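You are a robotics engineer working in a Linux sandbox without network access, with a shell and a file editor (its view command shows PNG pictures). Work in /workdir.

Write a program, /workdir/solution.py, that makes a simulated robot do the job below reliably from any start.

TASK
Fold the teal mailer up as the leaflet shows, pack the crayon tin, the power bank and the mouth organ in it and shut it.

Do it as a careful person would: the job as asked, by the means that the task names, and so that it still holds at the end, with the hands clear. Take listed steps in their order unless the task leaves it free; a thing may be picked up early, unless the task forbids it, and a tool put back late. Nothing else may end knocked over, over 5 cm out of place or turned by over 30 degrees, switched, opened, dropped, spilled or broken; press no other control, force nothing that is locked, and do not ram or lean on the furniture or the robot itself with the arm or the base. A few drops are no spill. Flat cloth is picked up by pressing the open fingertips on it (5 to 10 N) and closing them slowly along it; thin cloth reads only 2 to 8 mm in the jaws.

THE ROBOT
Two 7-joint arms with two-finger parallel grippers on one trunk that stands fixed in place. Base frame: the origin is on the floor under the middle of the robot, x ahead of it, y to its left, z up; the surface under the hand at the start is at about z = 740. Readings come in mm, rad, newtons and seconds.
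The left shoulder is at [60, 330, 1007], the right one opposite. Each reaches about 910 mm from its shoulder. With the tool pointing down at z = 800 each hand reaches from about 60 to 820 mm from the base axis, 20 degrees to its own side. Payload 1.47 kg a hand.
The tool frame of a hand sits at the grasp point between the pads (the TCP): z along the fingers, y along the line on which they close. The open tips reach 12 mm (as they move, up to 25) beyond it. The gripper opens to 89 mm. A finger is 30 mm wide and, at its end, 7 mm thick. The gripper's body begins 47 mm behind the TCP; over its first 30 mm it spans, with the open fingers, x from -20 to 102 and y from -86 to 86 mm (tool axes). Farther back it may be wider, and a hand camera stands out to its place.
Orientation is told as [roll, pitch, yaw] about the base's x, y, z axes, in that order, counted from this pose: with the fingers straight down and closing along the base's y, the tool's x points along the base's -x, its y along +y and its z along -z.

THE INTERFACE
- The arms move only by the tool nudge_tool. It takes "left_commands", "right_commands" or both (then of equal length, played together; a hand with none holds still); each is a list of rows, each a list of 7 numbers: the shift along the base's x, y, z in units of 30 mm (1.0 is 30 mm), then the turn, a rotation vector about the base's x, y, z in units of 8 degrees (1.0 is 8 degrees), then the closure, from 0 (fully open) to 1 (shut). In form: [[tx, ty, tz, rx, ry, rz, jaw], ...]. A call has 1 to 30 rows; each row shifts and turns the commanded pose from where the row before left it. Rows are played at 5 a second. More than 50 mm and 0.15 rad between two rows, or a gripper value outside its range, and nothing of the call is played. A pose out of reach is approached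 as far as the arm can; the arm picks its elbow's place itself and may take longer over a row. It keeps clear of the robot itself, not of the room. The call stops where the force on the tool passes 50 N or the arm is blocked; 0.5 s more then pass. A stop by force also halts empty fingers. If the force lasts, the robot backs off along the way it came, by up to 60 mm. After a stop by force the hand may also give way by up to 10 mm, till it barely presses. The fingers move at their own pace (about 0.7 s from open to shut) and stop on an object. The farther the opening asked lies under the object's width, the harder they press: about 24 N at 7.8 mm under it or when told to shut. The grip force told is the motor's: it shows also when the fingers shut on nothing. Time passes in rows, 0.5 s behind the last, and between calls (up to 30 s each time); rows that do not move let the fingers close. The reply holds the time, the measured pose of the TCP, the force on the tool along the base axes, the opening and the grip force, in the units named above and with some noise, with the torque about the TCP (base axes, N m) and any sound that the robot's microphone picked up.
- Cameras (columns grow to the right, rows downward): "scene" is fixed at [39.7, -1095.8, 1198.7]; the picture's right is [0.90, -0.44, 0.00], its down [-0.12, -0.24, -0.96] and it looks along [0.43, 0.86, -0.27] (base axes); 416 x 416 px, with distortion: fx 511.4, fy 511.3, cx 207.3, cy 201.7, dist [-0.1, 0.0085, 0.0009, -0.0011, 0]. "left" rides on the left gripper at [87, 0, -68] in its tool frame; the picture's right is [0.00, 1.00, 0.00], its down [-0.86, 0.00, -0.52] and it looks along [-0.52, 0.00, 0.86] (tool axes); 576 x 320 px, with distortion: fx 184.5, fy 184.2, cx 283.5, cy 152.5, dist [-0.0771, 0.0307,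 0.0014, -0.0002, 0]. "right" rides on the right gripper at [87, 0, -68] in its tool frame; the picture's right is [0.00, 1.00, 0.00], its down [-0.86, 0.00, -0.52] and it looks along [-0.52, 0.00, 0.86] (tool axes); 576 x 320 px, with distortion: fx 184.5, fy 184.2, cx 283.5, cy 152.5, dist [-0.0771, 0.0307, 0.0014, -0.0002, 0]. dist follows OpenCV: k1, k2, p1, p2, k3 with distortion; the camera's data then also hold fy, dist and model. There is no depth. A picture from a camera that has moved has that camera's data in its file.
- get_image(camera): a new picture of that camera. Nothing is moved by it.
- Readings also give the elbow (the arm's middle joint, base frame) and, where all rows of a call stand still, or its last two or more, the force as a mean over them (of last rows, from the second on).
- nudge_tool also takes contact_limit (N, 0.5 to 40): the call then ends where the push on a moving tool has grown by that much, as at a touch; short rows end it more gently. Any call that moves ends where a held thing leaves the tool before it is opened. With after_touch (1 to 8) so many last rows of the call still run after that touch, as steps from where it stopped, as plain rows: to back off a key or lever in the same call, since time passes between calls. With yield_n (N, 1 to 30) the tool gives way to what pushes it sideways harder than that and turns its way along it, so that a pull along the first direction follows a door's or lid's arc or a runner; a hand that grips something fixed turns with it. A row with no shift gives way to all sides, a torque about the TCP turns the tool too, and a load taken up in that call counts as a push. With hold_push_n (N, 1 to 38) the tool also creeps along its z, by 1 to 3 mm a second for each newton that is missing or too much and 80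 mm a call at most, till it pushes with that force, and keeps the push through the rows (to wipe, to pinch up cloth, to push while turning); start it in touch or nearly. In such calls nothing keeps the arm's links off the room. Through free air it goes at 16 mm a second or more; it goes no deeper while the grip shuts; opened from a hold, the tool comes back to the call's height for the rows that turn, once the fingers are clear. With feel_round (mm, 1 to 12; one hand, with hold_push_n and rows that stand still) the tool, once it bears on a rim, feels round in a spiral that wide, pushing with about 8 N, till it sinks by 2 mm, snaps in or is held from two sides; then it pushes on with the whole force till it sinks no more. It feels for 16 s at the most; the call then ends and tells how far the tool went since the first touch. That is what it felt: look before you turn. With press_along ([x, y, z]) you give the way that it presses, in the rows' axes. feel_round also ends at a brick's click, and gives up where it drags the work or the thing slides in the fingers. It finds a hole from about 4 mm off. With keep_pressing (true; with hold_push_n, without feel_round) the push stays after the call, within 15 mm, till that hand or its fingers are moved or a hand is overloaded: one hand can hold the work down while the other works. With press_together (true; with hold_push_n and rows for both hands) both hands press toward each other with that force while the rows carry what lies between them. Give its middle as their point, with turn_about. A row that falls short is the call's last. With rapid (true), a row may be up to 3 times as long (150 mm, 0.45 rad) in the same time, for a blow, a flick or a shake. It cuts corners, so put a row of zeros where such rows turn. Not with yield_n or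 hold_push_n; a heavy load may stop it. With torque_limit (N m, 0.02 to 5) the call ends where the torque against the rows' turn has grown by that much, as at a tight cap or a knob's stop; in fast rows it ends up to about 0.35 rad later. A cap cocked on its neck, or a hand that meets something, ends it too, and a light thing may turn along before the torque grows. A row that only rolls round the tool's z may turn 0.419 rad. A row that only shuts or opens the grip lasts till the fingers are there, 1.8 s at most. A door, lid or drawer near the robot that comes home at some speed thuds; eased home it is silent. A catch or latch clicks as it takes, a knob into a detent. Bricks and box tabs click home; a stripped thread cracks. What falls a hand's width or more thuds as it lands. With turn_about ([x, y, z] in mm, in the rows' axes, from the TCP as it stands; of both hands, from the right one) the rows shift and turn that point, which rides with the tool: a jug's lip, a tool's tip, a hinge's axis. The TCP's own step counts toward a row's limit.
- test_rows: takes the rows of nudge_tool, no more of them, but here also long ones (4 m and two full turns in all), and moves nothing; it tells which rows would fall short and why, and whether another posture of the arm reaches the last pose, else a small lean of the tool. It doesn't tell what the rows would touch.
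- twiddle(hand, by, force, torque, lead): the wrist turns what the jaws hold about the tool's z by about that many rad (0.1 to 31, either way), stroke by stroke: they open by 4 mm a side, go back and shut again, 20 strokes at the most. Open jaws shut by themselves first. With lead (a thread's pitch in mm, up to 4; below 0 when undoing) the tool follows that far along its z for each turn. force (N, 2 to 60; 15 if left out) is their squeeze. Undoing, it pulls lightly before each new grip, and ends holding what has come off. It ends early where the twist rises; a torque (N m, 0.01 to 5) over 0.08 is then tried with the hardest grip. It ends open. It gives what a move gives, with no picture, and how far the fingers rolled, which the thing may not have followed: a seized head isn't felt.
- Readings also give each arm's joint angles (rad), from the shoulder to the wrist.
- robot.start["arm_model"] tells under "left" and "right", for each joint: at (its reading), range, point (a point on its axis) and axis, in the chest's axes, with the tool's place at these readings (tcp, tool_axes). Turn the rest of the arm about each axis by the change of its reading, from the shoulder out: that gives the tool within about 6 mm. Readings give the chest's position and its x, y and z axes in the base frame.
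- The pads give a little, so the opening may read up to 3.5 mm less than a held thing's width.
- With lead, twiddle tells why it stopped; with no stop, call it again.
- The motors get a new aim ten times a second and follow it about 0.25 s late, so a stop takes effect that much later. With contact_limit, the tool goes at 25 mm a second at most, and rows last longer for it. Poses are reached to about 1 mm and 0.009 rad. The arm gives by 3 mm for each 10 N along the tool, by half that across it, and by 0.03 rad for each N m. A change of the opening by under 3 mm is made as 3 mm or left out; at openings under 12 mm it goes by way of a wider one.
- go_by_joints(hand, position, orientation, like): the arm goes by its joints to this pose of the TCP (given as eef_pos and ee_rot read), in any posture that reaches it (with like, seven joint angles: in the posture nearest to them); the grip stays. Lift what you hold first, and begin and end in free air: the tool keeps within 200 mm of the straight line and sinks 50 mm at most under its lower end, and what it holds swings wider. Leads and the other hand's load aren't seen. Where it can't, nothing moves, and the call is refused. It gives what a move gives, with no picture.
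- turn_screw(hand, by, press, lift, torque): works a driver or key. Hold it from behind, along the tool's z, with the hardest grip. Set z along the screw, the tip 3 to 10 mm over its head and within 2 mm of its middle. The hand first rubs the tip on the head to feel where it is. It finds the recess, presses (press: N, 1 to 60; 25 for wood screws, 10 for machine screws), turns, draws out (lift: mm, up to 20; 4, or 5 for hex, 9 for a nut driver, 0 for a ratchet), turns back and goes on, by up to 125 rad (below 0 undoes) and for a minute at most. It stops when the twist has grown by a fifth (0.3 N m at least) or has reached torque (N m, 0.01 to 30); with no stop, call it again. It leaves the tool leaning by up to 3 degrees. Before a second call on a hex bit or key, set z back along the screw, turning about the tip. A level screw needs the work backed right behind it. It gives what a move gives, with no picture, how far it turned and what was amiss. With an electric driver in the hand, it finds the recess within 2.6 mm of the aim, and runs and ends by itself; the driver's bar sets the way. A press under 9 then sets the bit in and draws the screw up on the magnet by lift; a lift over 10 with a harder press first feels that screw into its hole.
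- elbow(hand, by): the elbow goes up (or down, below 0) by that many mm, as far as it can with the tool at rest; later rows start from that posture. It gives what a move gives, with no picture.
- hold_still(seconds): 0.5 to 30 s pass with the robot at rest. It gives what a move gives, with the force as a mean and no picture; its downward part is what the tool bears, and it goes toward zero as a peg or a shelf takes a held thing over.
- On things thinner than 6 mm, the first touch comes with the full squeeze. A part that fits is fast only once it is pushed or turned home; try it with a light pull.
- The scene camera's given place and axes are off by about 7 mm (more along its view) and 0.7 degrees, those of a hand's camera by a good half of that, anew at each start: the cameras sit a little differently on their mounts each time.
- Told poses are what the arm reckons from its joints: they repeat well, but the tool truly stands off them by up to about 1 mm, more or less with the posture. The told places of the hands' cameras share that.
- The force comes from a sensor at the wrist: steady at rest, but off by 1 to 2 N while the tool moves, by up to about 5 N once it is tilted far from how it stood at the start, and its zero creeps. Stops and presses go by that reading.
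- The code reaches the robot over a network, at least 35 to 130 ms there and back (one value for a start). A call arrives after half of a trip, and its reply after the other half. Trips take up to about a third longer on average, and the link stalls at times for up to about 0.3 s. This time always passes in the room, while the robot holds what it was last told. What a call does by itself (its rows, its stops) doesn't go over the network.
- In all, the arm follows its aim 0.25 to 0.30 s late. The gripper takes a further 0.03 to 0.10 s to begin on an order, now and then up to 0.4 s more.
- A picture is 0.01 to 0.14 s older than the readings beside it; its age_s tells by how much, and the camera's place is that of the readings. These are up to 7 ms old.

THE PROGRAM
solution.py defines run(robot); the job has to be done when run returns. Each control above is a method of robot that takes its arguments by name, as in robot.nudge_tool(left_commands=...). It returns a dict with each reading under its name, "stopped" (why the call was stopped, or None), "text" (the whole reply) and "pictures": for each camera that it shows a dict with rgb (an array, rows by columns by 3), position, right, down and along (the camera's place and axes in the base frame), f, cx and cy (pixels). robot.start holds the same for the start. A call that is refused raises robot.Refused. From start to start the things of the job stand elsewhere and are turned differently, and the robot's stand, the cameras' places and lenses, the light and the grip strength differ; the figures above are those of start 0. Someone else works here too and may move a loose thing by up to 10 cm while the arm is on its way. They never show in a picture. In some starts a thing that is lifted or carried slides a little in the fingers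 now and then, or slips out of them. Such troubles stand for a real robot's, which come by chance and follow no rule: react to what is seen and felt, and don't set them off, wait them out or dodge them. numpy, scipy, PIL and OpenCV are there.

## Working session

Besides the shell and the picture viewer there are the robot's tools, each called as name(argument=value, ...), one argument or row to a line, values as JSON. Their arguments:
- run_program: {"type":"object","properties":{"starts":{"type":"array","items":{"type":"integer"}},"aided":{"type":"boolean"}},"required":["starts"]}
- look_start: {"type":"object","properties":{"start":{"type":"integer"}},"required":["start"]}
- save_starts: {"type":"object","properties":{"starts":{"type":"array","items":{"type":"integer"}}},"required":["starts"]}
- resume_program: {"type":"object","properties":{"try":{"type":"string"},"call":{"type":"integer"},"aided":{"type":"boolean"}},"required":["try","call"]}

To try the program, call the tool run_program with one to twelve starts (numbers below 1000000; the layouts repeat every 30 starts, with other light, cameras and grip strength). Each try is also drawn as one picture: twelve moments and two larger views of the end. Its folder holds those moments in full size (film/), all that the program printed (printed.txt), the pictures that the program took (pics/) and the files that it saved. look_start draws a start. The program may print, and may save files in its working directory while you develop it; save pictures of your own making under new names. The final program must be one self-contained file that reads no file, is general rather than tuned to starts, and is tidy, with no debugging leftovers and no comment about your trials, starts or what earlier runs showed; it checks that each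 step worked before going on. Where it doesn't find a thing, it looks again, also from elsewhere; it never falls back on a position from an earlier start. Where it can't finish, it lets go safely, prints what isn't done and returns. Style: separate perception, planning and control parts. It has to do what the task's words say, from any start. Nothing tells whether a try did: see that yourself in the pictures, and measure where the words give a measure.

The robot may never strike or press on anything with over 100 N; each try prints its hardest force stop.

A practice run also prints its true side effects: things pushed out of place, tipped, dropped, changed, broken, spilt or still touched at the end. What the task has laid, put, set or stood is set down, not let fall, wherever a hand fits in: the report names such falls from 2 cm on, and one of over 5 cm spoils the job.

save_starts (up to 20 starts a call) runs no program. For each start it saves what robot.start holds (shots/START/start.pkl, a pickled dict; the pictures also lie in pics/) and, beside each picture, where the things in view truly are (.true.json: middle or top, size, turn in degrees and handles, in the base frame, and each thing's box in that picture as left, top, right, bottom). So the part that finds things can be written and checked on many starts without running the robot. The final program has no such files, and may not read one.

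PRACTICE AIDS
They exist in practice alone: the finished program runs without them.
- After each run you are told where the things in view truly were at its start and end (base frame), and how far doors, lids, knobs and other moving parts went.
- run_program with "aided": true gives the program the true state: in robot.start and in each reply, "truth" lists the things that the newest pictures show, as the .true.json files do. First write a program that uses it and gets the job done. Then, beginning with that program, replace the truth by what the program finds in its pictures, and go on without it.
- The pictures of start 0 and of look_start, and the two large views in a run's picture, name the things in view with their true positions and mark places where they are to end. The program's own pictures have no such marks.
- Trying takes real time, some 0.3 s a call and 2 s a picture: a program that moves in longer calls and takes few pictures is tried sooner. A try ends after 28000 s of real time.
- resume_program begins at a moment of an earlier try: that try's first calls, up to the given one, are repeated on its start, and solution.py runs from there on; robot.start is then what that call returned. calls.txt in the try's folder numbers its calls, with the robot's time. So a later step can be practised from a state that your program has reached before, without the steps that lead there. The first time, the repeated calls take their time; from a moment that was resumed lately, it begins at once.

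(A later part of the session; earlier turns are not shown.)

```bash
cd /workdir; for s in 039_start24 039_start14 039_start5 039_start6 038_start9 038_start24; do echo "##### $s"; grep -E "SOUND|lock_flap|narrow|roll_" runs/$s/log.txt | cut -c1-200 | head -24; done
```

```text
##### 039_start24
#194 464s roll_side_wa:1499 l(-41,3,86) r(92,0,100) o77 M(-1,-1,2)y0 t0 
#197 466s roll_side_wa:1500 l(-41,3,13) 
#198 467s roll_side_wa:1500 l(-41,4,7) M(-1,-1,1)y0 t0 
#200 470s roll_side_wa:hold l(-41,3,6) F(-1,-1,18) 
#213 503s roll_flap:1539 r(206,-9,53) o36 RoW=49 RWt=12
#214 508s roll_flap:1540 r(80,-8,67) o36 RiW=11 RoW=89 RWt=85
#215 510s roll_side_wa:hold l(-41,4,7) F(1,2,8) RiW=9
#216 511s lock_flap:1558 r(78,-8,56) F(0,0,4) o36 RiW=15 RWt=100
#217 513s lock_flap:1560 r(79,-8,31) o36 RiW=46
#219 520s narrow_on_wa:1549 r(88,-8,36) F(-6,2,-1) o19 M(2,-1,2)y0 t0 RiW=75 RWt=89
#220 521s lock_flap:1560 r(82,-8,32) o36 M(2,-1,1)y0 t0 RiW=59 RWt=88
#222 527s narrow_on_wa:1549 r(91,-8,36) o12 M(1,-1,2)y1 t0 RiW=105 RWt=70
#223 529s lock_flap:1564 r(90,-8,36) o40 M(1,-1,1)y1 t0 RiW=99 RWt=80
#224 532s lock_flap:1565 r(91,-9,106) o40  SOUND heard: click, click
#225 534s lock_flap:1567 r(88,-2,73) 
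#226 537s lock_flap:pres r(84,0,66) F(3,-2,21) RiW=86 RWt=94
#227 538s lock_flap:1569 r(87,-2,101) 
#228 539s roll_side_wa:1511 l(-41,3,97) 
#232 548s roll_side_wa:1499 l(-91,0,100) o77 r(40,3,87) M(0,1,1)y0 t0 
#235 549s roll_side_wa:1500 r(41,3,13) 
#236 550s roll_side_wa:1500 r(41,3,7) F(1,0,3) 
#239 554s roll_side_wa:hold r(41,3,6) F(1,0,19) 
#252 586s roll_flap:1539 l(-206,-8,54) o36 LoW=49 LWt=12
#253 591s roll_flap:1540 l(-80,-8,67) o36 M(-1,1,1)y0 t0 LiW=11 LoW=90 LWt=85
##### 039_start14
#190 425s roll_side_wa:1499 l(-41,2,87) J-2,-17,50,152,43,35,103 r(92,-1,101) o76 M(-1,-1,1)y0 t0 
#193 426s roll_side_wa:1500 l(-41,3,12) J-5,5,54,155,28,12,110 
#194 427s roll_side_wa:1500 l(-41,4,7) J-5,7,53,155,28,10,110 
#196 430s roll_side_wa:hold l(-41,4,6) F(0,-2,18) J-4,7,52,155,27,10,111 
#209 461s roll_flap:1539 r(205,-9,54) o36 RoW=49 RWt=11
#210 466s roll_flap:1540 r(79,-8,68) o36 M(0,-1,1)y0 t0 RiW=9 RoW=90 RWt=86
#211 468s roll_side_wa:hold l(-42,3,6) F(2,0,9) J-5,7,53,156,28,10,110 M(-1,-1,1)y0 t0 
#212 469s lock_flap:1558 r(78,-8,57) F(0,0,4) o36 RfE=90 RiW=15 RWt=99
#213 471s lock_flap:1560 r(80,-9,31) o37 RiW=49
#214 475s narrow_on_wa:1549 r(89,-6,36) F(-5,1,-2) o18 M(3,-1,3)y1 t1 RiW=84 RWt=83
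#215 477s lock_flap:1560 r(81,-9,32) o36 M(2,-1,1)y1 t0 RiW=66 RoW=88 RWt=81
#216 481s narrow_on_wa:1549 r(91,-8,36) o10 M(2,-1,2)y1 t0 RiW=110 RoW=90 RWt=71
#217 483s lock_flap:1564 r(91,-8,36) o40 M(1,-1,1)y0 t0 RiW=100 RWt=79
#218 485s lock_flap:1565 r(91,-8,106) o40 
#219 487s lock_flap:1567 r(87,-2,73) 
#220 490s lock_flap:pres r(85,-2,68) F(4,-5,21) RiW=86 RWt=94 SOUND heard: click, click
#221 491s lock_flap:1569 r(87,-3,104) 
#222 492s roll_side_wa:1511 l(-41,3,99) J-5,-20,51,151,44,39,102 
#226 500s roll_side_wa:1499 l(-92,-1,101) o76 J-11,-24,57,150,28,48,114 r(40,3,87) M(-1,0,1)y-0 t0 
#229 501s roll_side_wa:1500 r(41,3,13) 
#230 502s roll_side_wa:1500 r(41,3,7) 
#232 505s roll_side_wa:hold r(41,3,7) F(1,0,21) 
#245 537s roll_flap:1539 l(-206,-8,54) o36 LoW=49 LWt=11
#246 541s roll_flap:1540 l(-80,-7,67) F(0,-1,2) o36 LiW=11 LoW=89 LWt=86
##### 039_start5
#171 408s roll_side_wa:1499 l(-41,3,87) r(91,-1,99) o76 M(0,-2,1)y-0 t0 
#174 409s roll_side_wa:1500 l(-41,4,13) 
#175 410s roll_side_wa:1500 l(-41,3,6) 
#178 414s roll_side_wa:hold l(-41,3,6) F(0,-1,19) M(0,-1,1)y-0 t0 
#191 445s roll_flap:1539 r(206,-9,53) o36 RoW=49
#192 450s roll_flap:1540 r(79,-8,67) F(0,-1,3) o36 RiW=10 RoW=90 RWt=86
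#194 453s roll_side_wa:hold l(-41,3,6) F(0,1,9) 
#195 454s lock_flap:1558 r(78,-7,57) F(1,0,4) o36 RiW=15 RWt=100
#196 457s lock_flap:1560 r(80,-8,31) F(-1,1,3) o36 RiW=47
#197 462s narrow_on_wa:1549 r(89,-8,36) F(-5,1,-1) o19 M(3,-2,3)y1 t1 RiW=76 RWt=88
#198 464s lock_flap:1560 r(81,-8,32) o36 M(3,-2,1)y1 t0 RiW=59 RoW=88
#200 470s narrow_on_wa:1549 r(89,-7,36) F(-4,1,-0) o18 M(3,-1,2)y1 t0 RiW=84 RWt=83
#201 472s lock_flap:1560 r(81,-9,32) o36 M(3,-1,1)y1 t0 RiW=68 RWt=79
#202 478s narrow_on_wa:1549 r(91,-8,36) o10 M(1,-1,2)y1 t0 bW=87 RiW=109 RoW=90 RWt=71
#203 480s lock_flap:1564 r(90,-8,36) o40 M(1,-1,1)y1 t0 RiW=100 RWt=80
#204 482s lock_flap:1565 r(90,-8,106) o40 
#205 483s lock_flap:1567 r(88,-2,73)  SOUND heard: click, click
#206 486s lock_flap:pres r(86,-2,68) F(4,-8,23) M(1,0,1)y1 t0 RiW=86 RWt=94
#207 488s lock_flap:1569 r(87,-2,104) 
#208 489s roll_side_wa:1511 l(-42,2,97) M(1,-1,1)y1 t0 
#212 497s roll_side_wa:1499 l(-91,0,100) o76 r(41,3,87) M(1,-2,1)y0 t0 
#215 499s roll_side_wa:1500 r(41,4,13) 
#216 500s roll_side_wa:1500 r(41,3,7) 
#219 504s roll_side_wa:hold r(41,3,7) F(0,-2,21) 
##### 039_start6
#189 434s roll_side_wa:1499 l(-41,3,87) r(92,0,100) o77 M(0,-1,1)y1 t0 
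#192 435s roll_side_wa:1500 l(-41,3,13) 
#193 436s roll_side_wa:1500 l(-41,3,7) 
#196 440s roll_side_wa:hold l(-41,3,6) F(1,0,20) M(0,0,1)y1 t0 
#210 473s roll_flap:1539 r(206,-8,54) o36 RoW=49 RWt=12
#211 478s roll_flap:1540 r(79,-8,68) o36 RiW=11 RoW=90 RWt=84
#213 481s roll_side_wa:hold l(-42,2,6) F(0,1,9) M(0,-1,1)y1 t0 
#214 482s lock_flap:1558 r(79,-7,57) F(0,-1,3) o37 RiW=16 RWt=99
#215 484s lock_flap:1560 r(79,-8,31) o37 RiW=47
#216 489s narrow_on_wa:1549 r(88,-8,35) F(-5,1,-3) o20 M(2,-1,3)y2 t1 RfE=90 RiW=75 RWt=90
#217 490s lock_flap:1560 r(82,-8,32) o36 M(2,-1,1)y2 t0 RiW=58 RoW=88 RWt=88
#218 495s narrow_on_wa:1549 r(87,-8,36) F(-5,1,-3) o18 M(1,-1,4)y2 t1 RiW=84 RWt=84
#219 496s lock_flap:1560 r(83,-8,31) o36 M(1,-1,1)y2 t0 bW=89 RiW=66
#220 502s narrow_on_wa:1549 r(90,-9,36) o11 M(1,-1,3)y2 t1 RiW=109 RoW=90 RWt=69
#221 504s lock_flap:1564 r(91,-9,36) o40 M(1,-1,1)y2 t0 RiW=99 RWt=80
#222 506s lock_flap:1565 r(90,-9,106) o40  SOUND heard: click, click
#223 508s lock_flap:1567 r(87,-3,72) 
#224 510s lock_flap:pres r(84,0,67) F(1,-4,21) RiW=86 RWt=94
#225 512s lock_flap:1569 r(88,-3,100) 
#226 513s roll_side_wa:1511 l(-41,3,98) 
#230 521s roll_side_wa:1499 l(-91,0,100) o76 r(41,3,87) M(0,0,1)y0 t0 
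#233 522s roll_side_wa:1500 r(41,4,13) 
#234 523s roll_side_wa:1500 r(41,2,7) 
#237 527s roll_side_wa:hold r(40,3,7) F(1,-1,21) 
##### 038_start9
#201 484s roll_side_wa:1490 l(-41,3,87) r(92,0,100) o76 M(0,-1,2)y0 t0 
#204 486s roll_side_wa:1491 l(-41,3,13) 
#205 487s roll_side_wa:1491 l(-41,3,7) F(0,-1,3) M(0,-1,1)y0 t0 
#207 490s roll_side_wa:hold l(-41,3,7) F(0,0,18) 
#217 516s roll_flap:1529 r(206,-10,54) o36 RoW=49 RWt=11
#218 521s roll_flap:1530 r(79,-8,67) o36 RiW=10 RoW=90 RWt=87
#219 524s lock_flap:1547 r(79,-8,32) o36 RiW=46 RWt=99
#220 525s narrow_on_wa:1535 r(83,-8,31) o26 RiW=58
#221 528s lock_flap:1550 r(90,-8,36) F(0,-1,-4) o10 M(0,0,2)y0 t0 bW=87 RiW=109 RWt=71
#222 530s lock_flap:1555 r(90,-7,35) F(7,-9,17) o10 M(0,0,1)y0 t0 
#223 532s lock_flap:1556 r(90,-8,36) o40 RiW=102 RWt=77
#224 534s lock_flap:1557 r(89,-8,99) o40 
#226 537s press_wall_t:1570 r(87,-1,70) F(1,0,3) RiW=98 RWt=81 SOUND heard: click, click
#230 542s roll_side_wa:1502 l(-41,3,96) M(0,-1,1)y0 t0 
#234 551s roll_side_wa:1490 l(-92,0,100) o77 r(41,3,87) M(1,-1,1)y-0 t0 
#237 553s roll_side_wa:1491 r(41,3,12) 
#238 555s roll_side_wa:1491 r(40,3,7) F(1,-1,3) M(0,-1,1)y-0 t0 
#240 558s roll_side_wa:hold r(40,3,6) F(0,0,18) 
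#250 586s roll_flap:1529 l(-206,-9,53) o36 LoW=48 LWt=11
#251 591s roll_flap:1530 l(-79,-8,67) F(1,-2,2) o36 LiW=10 LoW=90 LWt=86
#252 593s lock_flap:1547 l(-80,-8,33) o36 LiW=47 LWt=99
#253 595s narrow_on_wa:1535 l(-83,-8,30) F(2,-1,-0) o26 LiW=58
#254 598s lock_flap:1550 l(-90,-8,36) F(-1,-1,-5) o9 M(0,-1,2)y-0 t1 LiW=110 LWt=71
#255 600s lock_flap:1555 l(-90,-8,34) F(-10,-8,16) o10 M(0,-1,1)y-0 t0 
##### 038_start24
#193 468s roll_side_wa:1490 l(-41,3,88) r(91,0,100) o77 M(-1,0,1)y-0 t0 
#196 470s roll_side_wa:1491 l(-41,3,13) 
#197 471s roll_side_wa:1491 l(-41,4,7) 
#199 474s roll_side_wa:hold l(-41,4,6) F(1,-2,18) 
#209 501s roll_flap:1529 r(206,-9,54) o36 RoW=49 RWt=11
#210 506s roll_flap:1530 r(80,-7,67) o36 RiW=10 RoW=90 RWt=86
#211 508s lock_flap:1547 r(78,-8,32) o36 RiW=46 RWt=99
#212 510s narrow_on_wa:1535 r(83,-9,32) o26 RiW=59
#213 511s lock_flap:1550 r(84,-8,32) F(2,0,2) o20 M(-2,0,2)y-0 t0 RiW=70 RWt=93 STOP stopped in row 2 (left hand): the force on the tool passed its limit a
#215 518s let_go:1143 r(84,-23,201) o31 M(-28,-78,-651)y3 t84  SOUND heard: thud
```

```bash
cd /workdir; cat dev/b_*.py; grep -n -A22 "^def straddle\|^def flap_roll_way\|^def flap_catch_way\|^def floor_hold" dev/e_*.py | cut -c1-170; grep -n "ROLL_OPENING =" dev/*.py
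```

```text
# ========================================================================================= control

class Arms:
    """Moves the two hands along lists of poses."""

    ROW_SHIFT, ROW_TURN, ROWS_PER_CALL, ROWS_PER_SECOND = 30.0, 8.0, 30, 5.0
    SIDE_STIFFNESS, PRESS_STIFFNESS = 1.8, 1.7
    TRAVEL_GAP = 260.0

    def __init__(self, robot):
        self.robot = robot
        self.reading = robot.start
        self.asked = {hand: min(robot.start[hand + "_opening"], FULL_OPENING) for hand in HANDS}
        self.slack = {hand: np.zeros(3) for hand in HANDS}
        self.pressing = {}
        self.clicks = 0

    def pose(self, hand):
        R = Rotation.from_euler("xyz", self.reading[hand + "_ee_rot"]).as_matrix() @ TOOL_DOWN
        return Pose(np.array(self.reading[hand + "_eef_pos"], float), R, self.asked[hand])

    def tip(self, hand):
        pose = self.pose(hand)
        return pose.p + pose.R[:, 2] * tip_length(self.opening(hand))

    def force(self, hand):
        return np.array(self.reading[hand + "_ft_force"], float)

    def opening(self, hand):
        return self.reading[hand + "_opening"]

    def shoulder_twist(self, hand):
        return abs(np.degrees(self.reading[hand + "_joint angles"][2]))

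    def _row(self, shift, twist, opening):
        jaw = np.clip(1 - opening / FULL_OPENING, 0, 1)
        return [float(v) for v in (*(shift / self.ROW_SHIFT), *(np.degrees(twist) / self.ROW_TURN), jaw)]

    def _rows(self, ways, speed):
        """Rows for all hands, which pass their n-th poses together, and the leg that each row belongs to."""
        here = {hand: self.pose(hand)._replace(p=self.pose(hand).p + self.slack[hand]) for hand in ways}
        rows, leg_of_row = {hand: [] for hand in ways}, []
        for i in range(max(len(way) for way in ways.values())):
            goals = {hand: way[i] if i < len(way) and way[i] else here[hand] for hand, way in ways.items()}
            legs, count = {}, 1.0
            for hand, goal in goals.items():
                lean0, twist0 = split_attitude(hand, here[hand].R)
                lean1, twist1 = split_attitude(hand, goal.R)
                legs[hand] = lean0, twist0, lean1 - lean0, twist1 - twist0
                angle = np.hypot(np.degrees(np.linalg.norm(lean1 - lean0)), twist1 - twist0)
                length = np.linalg.norm(goal.p - here[hand].p)
                count = max(count, length * self.ROWS_PER_SECOND / speed, angle / 7.5)
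            count = int(np.ceil(count - 1e-6))
            leg_of_row += [i] * count
            for hand, goal in goals.items():
                lean, twist, more_lean, more_twist = legs[hand]
                last = here[hand].R
                for k in range(1, count + 1):
                    R = join_attitude(lean + more_lean * k / count, twist + more_twist * k / count)
                    step = Rotation.from_matrix(R @ last.T).as_rotvec()
                    rows[hand].append(self._row((goal.p - here[hand].p) / count, step, goal.opening))
                    last = R
            here = goals
        for hand, way in ways.items():
            self.asked[hand] = here[hand].opening
            if any(way):
                self.slack[hand] = np.zeros(3)
                self.pressing.pop(hand, None)
        return rows, leg_of_row

    def _note(self, reply):
        self.reading = {**self.reading, "stopped": None, **reply}
        self.clicks += sum(line.count("click") for line in reply["text"].splitlines() if line.startswith("heard"))

    def _play(self, ways, speed, **options):
        """Plays the ways; returns why they were stopped and in which leg, or None."""
        rows, leg_of_row = self._rows(ways, speed)
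        for i in range(0, len(leg_of_row), self.ROWS_PER_CALL):
            commands = {hand + "_commands": r[i:i + self.ROWS_PER_CALL] for hand, r in rows.items()}
            self._note(self.robot.nudge_tool(**commands, **options))
            if self.reading["stopped"]:
                row = re.search(r"row (\d+)", self.reading["stopped"])
                return self.reading["stopped"], leg_of_row[i + int(row.group(1)) - 1 if row else i]
        return None

    def move(self, ways, speed=200.0, carrying=False):
        """Plays the ways ({hand: poses}); None in a way is a short halt.

        Card that leaves the fingers is no mishap, nor is a single jolt under a hand that holds the work down.
        """
        for attempt in range(4):
            stop = self._play(ways, speed)
            if stop is None:
                return self._check_arrival(ways)
            reason, leg = stop
            jolted = next((hand for hand in self.pressing if f"({hand} hand): the force" in reason), None)
            if jolted and not attempt:
                self.hold_down(jolted, self.pressing[jolted])
            elif carrying or "left the tool" not in reason:
                raise Mishap(reason)
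            ways = {hand: [next((pose for pose in way[leg::-1] if pose), None)] + way[leg + 1:]
                    for hand, way in ways.items()}
        raise Mishap("the motion was stopped again and again")

    def _check_arrival(self, ways):
        for hand, way in ways.items():
            goal = next((pose for pose in reversed(way) if pose), None)
            if goal and np.linalg.norm(goal.p - self.pose(hand).p) > 25.0:
                raise Mishap(f"the {hand} hand fell short")

    def touch(self, hand, goal, force):
        """Goes slowly toward the goal until the hand meets something."""
        self._play({hand: [goal]}, 25.0, contact_limit=force)

    def travel(self, goals, height):
        """Up to `height` over the table, across with the hands well apart, and down to the goals ({hand: pose})."""
        def aloft(poses):
            high = {hand: within_reach(hand, raised(pose, max(0.0, TABLE_HEIGHT + height - pose.p[2])))
                    for hand, pose in poses.items()}
            crowding = max(0.0, self.TRAVEL_GAP - (poses["left"].p[1] - poses["right"].p[1]))
            return high, {hand: pose._replace(p=pose.p - [0, SIDE[hand] * crowding / 2, 0]) for hand, pose in high.items()}
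        stations = [*aloft({hand: self.pose(hand) for hand in HANDS}), *reversed(aloft(goals)), goals]
        self.move({hand: [station[hand] for station in stations] for hand in HANDS})

    def take_posture(self, hand, pose, joints):
        """Goes to a pose in the posture that is nearest to `joints`."""
        angles = Rotation.from_matrix(pose.R @ TOOL_DOWN).as_euler("xyz")
        self._note(self.robot.go_by_joints(hand=hand, position=pose.p.tolist(), orientation=angles.tolist(),
                                           like=joints.tolist()))

    def lift(self, hand, by):
        self.move({hand: [raised(self.pose(hand), by)]})

    def set_opening(self, hand, opening):
        self.move({hand: [opened(self.pose(hand), opening)]})

    def hold_down(self, hand, force):
        """Presses straight down, with no push to the side, and keeps pressing until this hand moves again."""
        still = self._row(np.zeros(3), np.zeros(3), self.asked[hand])
        shift = np.zeros(3)
        for attempt in range(4):
            rows = [self._row(shift, np.zeros(3), self.asked[hand])] + [still] * (2 if attempt else 4)
            self._note(self.robot.nudge_tool(**{hand + "_commands": rows}, hold_push_n=force,
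                                             keep_pressing=True, press_along=[0, 0, -1]))
            self.slack[hand] = self.slack[hand] + shift
            shift = self.force(hand) * [1, 1, 0] / self.SIDE_STIFFNESS
            if np.linalg.norm(self.force(hand)[:2]) < 2.0:
                break
        self.slack[hand][2] = -self.force(hand)[2] / self.PRESS_STIFFNESS
        self.pressing[hand] = force

    def press(self, hand, force, opening, seconds=1.0):
        """Presses straight down for a moment, the jaws going to `opening`."""
        rows = [self._row(np.zeros(3), np.zeros(3), opening)] * round(seconds * self.ROWS_PER_SECOND)
        self._note(self.robot.nudge_tool(**{hand + "_commands": rows}, hold_push_n=force, press_along=[0, 0, -1]))
        self.asked[hand] = opening

    def wait(self, seconds):
        self._note(self.robot.hold_still(seconds=seconds))

    def picture(self, hand):
        """A picture from the camera on this hand, with the hand's name and pose added."""
        self._note(self.robot.get_image(camera=hand))
        return {**self.reading["pictures"][hand], "hand": hand, "pose": opened(self.pose(hand), self.opening(hand))}
231:def floor_hold(frame, hand):
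232-    """The shut hand on its own side of the floor, leaning away from the other hand."""
233-    return frame.hand(hand, (56, 3, CARD), spin=270, out=15, at=CAMERA_EDGE)
234-
235-
236-def flap_point(outer, top, y, reach):
237-    """A point on the underside of the right inner wall, `reach` from its crease."""
238-    R, t = panel_motions({"right outer": outer, "right top": top})["right inner"]
239-    return R @ [PANELS["right inner"].hinge[0] + reach, y, 0.0] + t
240-
241-
242-def flap_lift_way(frame, hand, angles):
243-    """The pad of the open hand's outer finger lifts the strip of the side flap that overhangs the table."""
244-    return [frame.hand(hand, flap_point(min(a, 90), max(a - 90, 0), -50, np.interp(a, [-12, 20], [55, 48])),
245-                       spin=180, out=28, front=-10, opening=FULL_OPENING, at=(0, FULL_OPENING / 2, 0))
246-            for a in angles]
247-
248-
249:def flap_roll_way(frame, hand):
250-    """The inner finger rolls the raised side flap over until its inner wall lies level."""
251-    stations = [(30, 10, 40, 25, -5), (50, 20, 40, 25, -5), (70, 25, 40, 25, 0), (90, 25, 38, 25, 0),
252-                (90, 45, 34, 22, 3), (90, 65, 31, 15, 6), (90, 80, 29, 8, 8), (90, 90, 29, 3, 10)]
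253-    return [frame.hand(hand, flap_point(outer, top, -8, reach), spin=180, out=out, front=front,
254-                       opening=ROLL_OPENING, at=(0, -ROLL_OPENING / 2 - 4, 0))
255-            for outer, top, reach, out, front in stations]
256-
257-
258:def flap_catch_way(frame, hand, outer):
259-    """The open hand takes a side flap that has sprung back curled, and stands its outer wall up again."""
260-    flat = Frame(0, 0, 0, 0).hand(hand, (SIDE_HINGE_X + 54, -8, -1), spin=180, out=90, opening=80, at=(0, 40, 0))
261-    return [carried(frame, {f"{hand} outer": a}, f"{hand} outer", flat) for a in sweep(max(outer - 12, 28), UPRIGHT)]
262-
263-
264:def straddle(frame, hand, height, opening, gap):
265-    """The hand astride the side wall, its outer pad `gap` from the outer wall."""
266-    return frame.hand(hand, (SIDE_HINGE_X + CARD / 2 + gap, -8, height), spin=180, front=10, opening=opening,
267-                      at=(0, opening / 2, 0))
268-
269-
270-def carried(frame, folds, panel, flat_pose):
271-    """Where a hand that holds a panel in the flat blank comes to when the creases are at `folds`."""
272-    R, t = panel_motions(folds)[panel]
273-    return Pose(frame.to_base(R @ flat_pose.p + t), frame.R @ R @ flat_pose.R, flat_pose.opening)
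274-
275-
276-def tuck_grip(frame, lid, tuck):
277-    """The right hand lies level and holds the tuck flap from the side."""
278-    flat = Frame(0, 0, 0, 0).hand("right", (63, TUCK_HINGE_Y + 43, CARD / 2), spin=0, out=90)
279-    return carried(frame, {"back": UPRIGHT, "lid": lid, "tuck": tuck}, "tuck", flat)
280-
281-
282-def wing_pinch(frame, hand, lid, wing, opening=0.0):
283-    """The hand holds its wing by the faces, at a slant to the wing's crease."""
284-    s = SIDE[hand]
285-    spot = Frame(s * (WING_HINGE_X + 34), LID_HINGE_Y + 62, 0, s * 30)
286-    flat = spot.hand(hand, (0, 0, CARD / 2), spin=180, out=90, opening=opening)
dev/e_plan.py:8:ROLL_OPENING = 36.0
```

```bash
cd /workdir; cat dev/stub.py; cat mk; cat dev/dbg.py | head -90; ls runs/039_start0 | head -40; grep -E "====|SEE|STOP|SOUND|INPLACE" runs/039_start2/log.txt | cut -c1-220 | tail; tail -22 runs/039_start2/log.txt | cut -c1-200
```

```text
class Watched(Eyes):
    "real eyes, errors logged against the truth; HELP: fall back on the truth where far off"
    def find_table(s,p,b):
        T,fd=super().find_table(p,b); log('TABLE %.1f %.2f foot %.0f'%(T.origin[0],T.yaw,fd(np.arange(-400,400,10)).min()),*[I(m[:3]) for m in s.mounts.values()]); return T,fd
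    def measure_mailer(s,p,frame,folds,creases):
        r=super().measure_mailer(p,frame,folds,creases)
        if 'teal mailer' not in truth(): return r
        T=true_folds(); F=true_frame()
        if r is None: log('SEE none'); return (F,{**folds,**{c:T[c] for c in creases if c in T}}) if HELP else None
        d=F.place_of(r[0]); log('SEE %.1f,%.1f,%.1f'%d,*['%s=%.0f(%.0f)'%(sh(c),r[1][c],T.get(c,999)) for c in creases])
        if not HELP: return r
        return (r[0] if np.abs(d).max()<4 else F),{**r[1],**{c:T[c] for c in creases if c in T and abs(T[c]-r[1][c])>10}}
    def mailer_in_place(s,*a):
        r=super().mailer_in_place(*a); log('INPLACE',r,*s.debug); return r
    def find_thing(s,thing,p,*a):
        r=super().find_thing(thing,p,*a); t=truth().get(thing.name)
        if not t: return r
        F=Frame(*t['centre'][:2],740,t['yaw']); d=r and np.array(F.place_of(r))
        if r: d[2]=wrap(d[2],180)
        log('SEE',thing.name,I(d) if r else None,'%.2f %.2f'%s.debug)
        return r if not HELP or r and np.abs(d).max()<6 else F
    def find_near(s,thing,p,*a):
        r=super().find_near(thing,p,*a); t=truth().get(thing.name)
        log('SEE near',thing.name,r and t and I(r.origin-t['centre']),'%.2f %.2f'%s.debug); return r
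HELP=False
RESUME=None
def run(robot):
    J=DBG['job']=Job(Counted(robot,RESUME[1] if RESUME else 0)); J.eyes=Watched()
    if RESUME: load_state(J,'/workdir/runs/%s/state%d.pkl'%RESUME)
    J.run(); log('END',angs(J.arms,True))
#!/bin/bash
# mk exp.py : library + debug helpers + experiment
cd /workdir; cat dev/[a-f]_*.py dev/dbg.py "$@" > solution.py && python3 -m py_compile solution.py

import pickle,sys,time,traceback
LOG=open('log.txt','w')
def log(*a): print(*a,file=LOG,flush=True)
SHORT={'left':'L','right':'R','front':'f','back':'b','wall':'W','ear':'E','outer':'o','inner':'i','top':'t','lid':'Lid','wing':'Wg','tuck':'Tk','flap':''}
DBG={'F':None,'last':{},'calls':0,'known':{},'job':None,'n':0}
def sh(k): return ''.join(SHORT.get(w,w) for w in k.split()).replace('LidWg','Wg')
def truth(a=None):
    for t in (a or DBG['job'].arms).reading.get('truth',[]): DBG['known'][t['name'].replace('teal mailer ','')]=t
    return DBG['known']
def true_folds():
    m={'front wall':'front','back wall':'back','tuck flap':'tuck'}
    return {m.get(k,k.replace(' wall top',' top').replace(' wall','').replace(' lid wing',' wing')):t['now'] for k,t in truth().items() if 'now' in t}
def angs(a,all=False):
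    now={sh(k):t['now'] for k,t in sorted(truth(a).items()) if 'now' in t}
    ch={k:v for k,v in now.items() if abs(v-(0 if all else DBG['last'].get(k,0)))>1.5}
    DBG['last'].update(ch)
    return ' '.join('%s=%.0f'%kv for kv in ch.items())
def true_frame():
    t=truth()['teal mailer']; return Frame(t['centre'][0],t['centre'][1],740,t['yaw'])
def I(v): return ','.join('%.0f'%(x+1e-9) for x in v).replace('-0,','0,')
def st(a,tag,hs=HANDS,j=False):
    F=DBG['job'].mailer or Frame(0,0,740,0)
    o=['#%d %.0fs'%(DBG['calls'],a.reading['clock']),tag]
    for h in hs:
        o.append(f"{h[0]}({I(F.to_local(a.tip(h)))})")
        f=F.R.T@a.force(h)
        if np.linalg.norm(f)>2.5: o.append(f"F({I(f)})")
        if 1<a.opening(h)<87: o.append('o%.0f'%a.opening(h))
        J=np.degrees(a.reading[h+'_joint angles'])
        if j or J[5]<8 or abs(J[6])>169 or abs(J[2])>50 or J[3]>172 or J[3]<10: o.append('J'+I(J))
    T=truth(a); m=T.get('teal mailer')
    if m:
        s='M(%s)y%.0f t%.0f'%(I(F.to_local(m['centre'])),wrap(m['yaw']-F.yaw),m['tilt'])
        if s!=DBG.get('M'): o.append(s)
        DBG['M']=s
    for t in THINGS:
        if t.name in T:
            c=np.array(T[t.name]['centre'])
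            if np.linalg.norm(c-DBG.get(t.name,0))>4: o.append('%s(%s)y%.0f t%.0f'%(t.name.split()[1],I(c),T[t.name]['yaw'],T[t.name]['tilt'])); DBG[t.name]=c
    o.append(angs(a))
    if a.reading.get('stopped'): o.append('STOP '+a.reading['stopped'][:70])
    o+=DBG.pop('sounds',[])
    log(*o)
def _wrap(name):
    f=getattr(Arms,name)
    def g(self,*args,**kw):
        fr=sys._getframe(1)
        while fr.f_code.co_name in('travel','lift','set_opening','both','g','hold','approach'): fr=fr.f_back
        hs=list(args[0]) if name=='move' else [args[0]] if name in('hold_down','touch','press') else []
        try: return f(self,*args,**kw)
        finally: st(self,'%s:%s'%(fr.f_code.co_name[:12],name[:4] if name!='move' else fr.f_lineno),hs)
    setattr(Arms,name,g)
for _n in('move','hold_down','wait','touch','press'): _wrap(_n)
_picture=Arms.picture
def picture(self,hand):
    p=_picture(self,hand); J=DBG['job']; fr=sys._getframe(1)
    while fr.f_code.co_name.startswith('<'): fr=fr.f_back
    q={**p,'pose':tuple(p['pose']),'rgb':cv2.imencode('.png',np.ascontiguousarray(p['rgb']))[1],'truth':dict(truth(self)),'fresh':[t['name'] for t in self.reading.get('truth',[])],'who':fr.f_code.co_name+'<'+fr.f_back.f_code.co_name,'guess':J.mailer and (*J.mailer.origin,J.mailer.yaw),'folds':dict(J.folds),'call':DBG['calls']}
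    with open('pictures.pkl','ab') as f: pickle.dump(q,f)
    return p
Arms.picture=picture
class Counted:
    def __init__(s,r,n=0): s.r=r; s.start=r.start; s.Refused=r.Refused; DBG['calls']=n
    def __getattr__(s,k):
        f=getattr(s.r,k)
        def g(**kw):
            DBG['calls']+=1; r=f(**kw)
            DBG.setdefault('sounds',[]).extend('SOUND '+l[:60] for l in r.get('text','').split('\n') if 'heard' in l)
            return r
        return g
_attempt=Job.attempt
def attempt(self,what,*a,**k):
    log('==== #%d'%DBG['calls'],what,angs(self.arms,True)); save_state(self,what); return _attempt(self,what,*a,**k)
Job.attempt=attempt
def save_state(J,what):
    fr=lambda f:f and (*f.origin,f.yaw)
    S={'what':what,'table':fr(J.table),'mailer':fr(J.mailer),'folds':dict(J.folds),'places':{t.name:fr(f) for t,f in J.places.items()},'packed':{t.name:v for t,v in J.packed.items()},'locked':list(J.locked),'asked':dict(J.arms.asked),'known':DBG['known'],'depth':J.free_depth(np.arange(-500,501,20.)),'eyes':getattr(J.eyes,'mounts',None)}
    pickle.dump(S,open('state%d.pkl'%DBG['calls'],'wb'))
def load_state(J,path):
    S=pickle.load(open(path,'rb')); fr=lambda f:f and Frame(*f); th={t.name:t for t in THINGS}
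    J.table=fr(S['table']); J.mailer=fr(S['mailer']); J.folds=S['folds']; J.places={th[n]:fr(f) for n,f in S['places'].items()}
    J.packed.update({th[n]:S['packed'][n] for n in S['packed']}); J.locked|=set(S['locked']); J.arms.asked=S['asked']; DBG['known']=S['known']
    J.free_depth=lambda x:np.interp(x,np.arange(-500,501,20.),S['depth'])
    J.eyes.table,J.eyes.free_depth=J.table,J.free_depth
    if S['eyes'] is not None: J.eyes.mounts=S['eyes']
    steps=J.steps(); i=[s[0] for s in steps].index(S['what']); J.steps=lambda:steps[i:]; J.survey=lambda:None
calls.txt
film
film.png
log.txt
pics
pictures.pkl
printed.txt
solution.py
state103.pkl
state124.pkl
state14.pkl
state140.pkl
state156.pkl
state173.pkl
state57.pkl
state83.pkl
SEE mouth organ 0,-1,0 0.63 0.42
==== #14 lay the blank out at the table's edge 
SEE mouth organ 0,-2,1 0.68 0.41
#22 38s set_down:touc l(472,-14,4) o27 organ(479,410,749)y-55 t0  STOP stopped in row 6 (left hand): the force on the tool changed by as much
SEE 1.0,1.4,0.5
INPLACE True 128 0
SEE 1.4,-0.1,-0.2
INPLACE True 179 7
SEE none
SEE none
#28 51s swing:1354 l(205,-78,61) r(68,217,60) M(-1,-1,1)y-0 t0 
INPLACE True 128 0
#31 52s swing:1355 r(67,217,9) l(206,-77,7) 
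#32 53s swing:1356 r(69,216,3) F(0,0,3) l(205,-77,0) M(-1,-1,2)y-0 t0 
#34 62s swing:1357 r(69,216,3) F(-1,1,6) l(385,161,-0) M(196,34,2)y53 t0 
#35 63s swing:1358 r(68,218,39) l(383,160,41) 
#36 66s look:1191 l(31,-68,239) r(-32,185,239) M(-7,7,2)y-2 t0 
SEE 1.4,-0.1,-0.2
#39 71s swing:1354 l(-78,45,60) r(165,188,61) M(-1,0,2)y0 t0 
INPLACE True 179 7
#42 73s swing:1355 l(-79,44,10) r(163,189,8) 
#43 74s swing:1356 l(-78,44,3) F(2,0,5) r(163,189,0) M(-2,0,1)y0 t0 
#46 88s swing:1357 l(-78,44,2) F(0,-1,7) r(-224,281,0) M(-3,59,1)y48 t0 
#47 89s swing:1358 l(-77,44,38) r(-224,281,40) 
#48 96s look:1191 l(-126,23,240) r(126,95,241) M(-63,-31,1)y-42 t0 
SEE none
#52 106s survey_pictu:1175 l(-171,-103,268) r(214,8,269) 
#55 110s survey_pictu:1175 l(-250,-43,270) r(250,99,271) 
#58 114s survey_pictu:1175 l(-195,-16,249) r(190,94,249) 
#61 118s survey_pictu:1175 l(-192,-26,249) r(193,84,251) 
SEE none
END 
```

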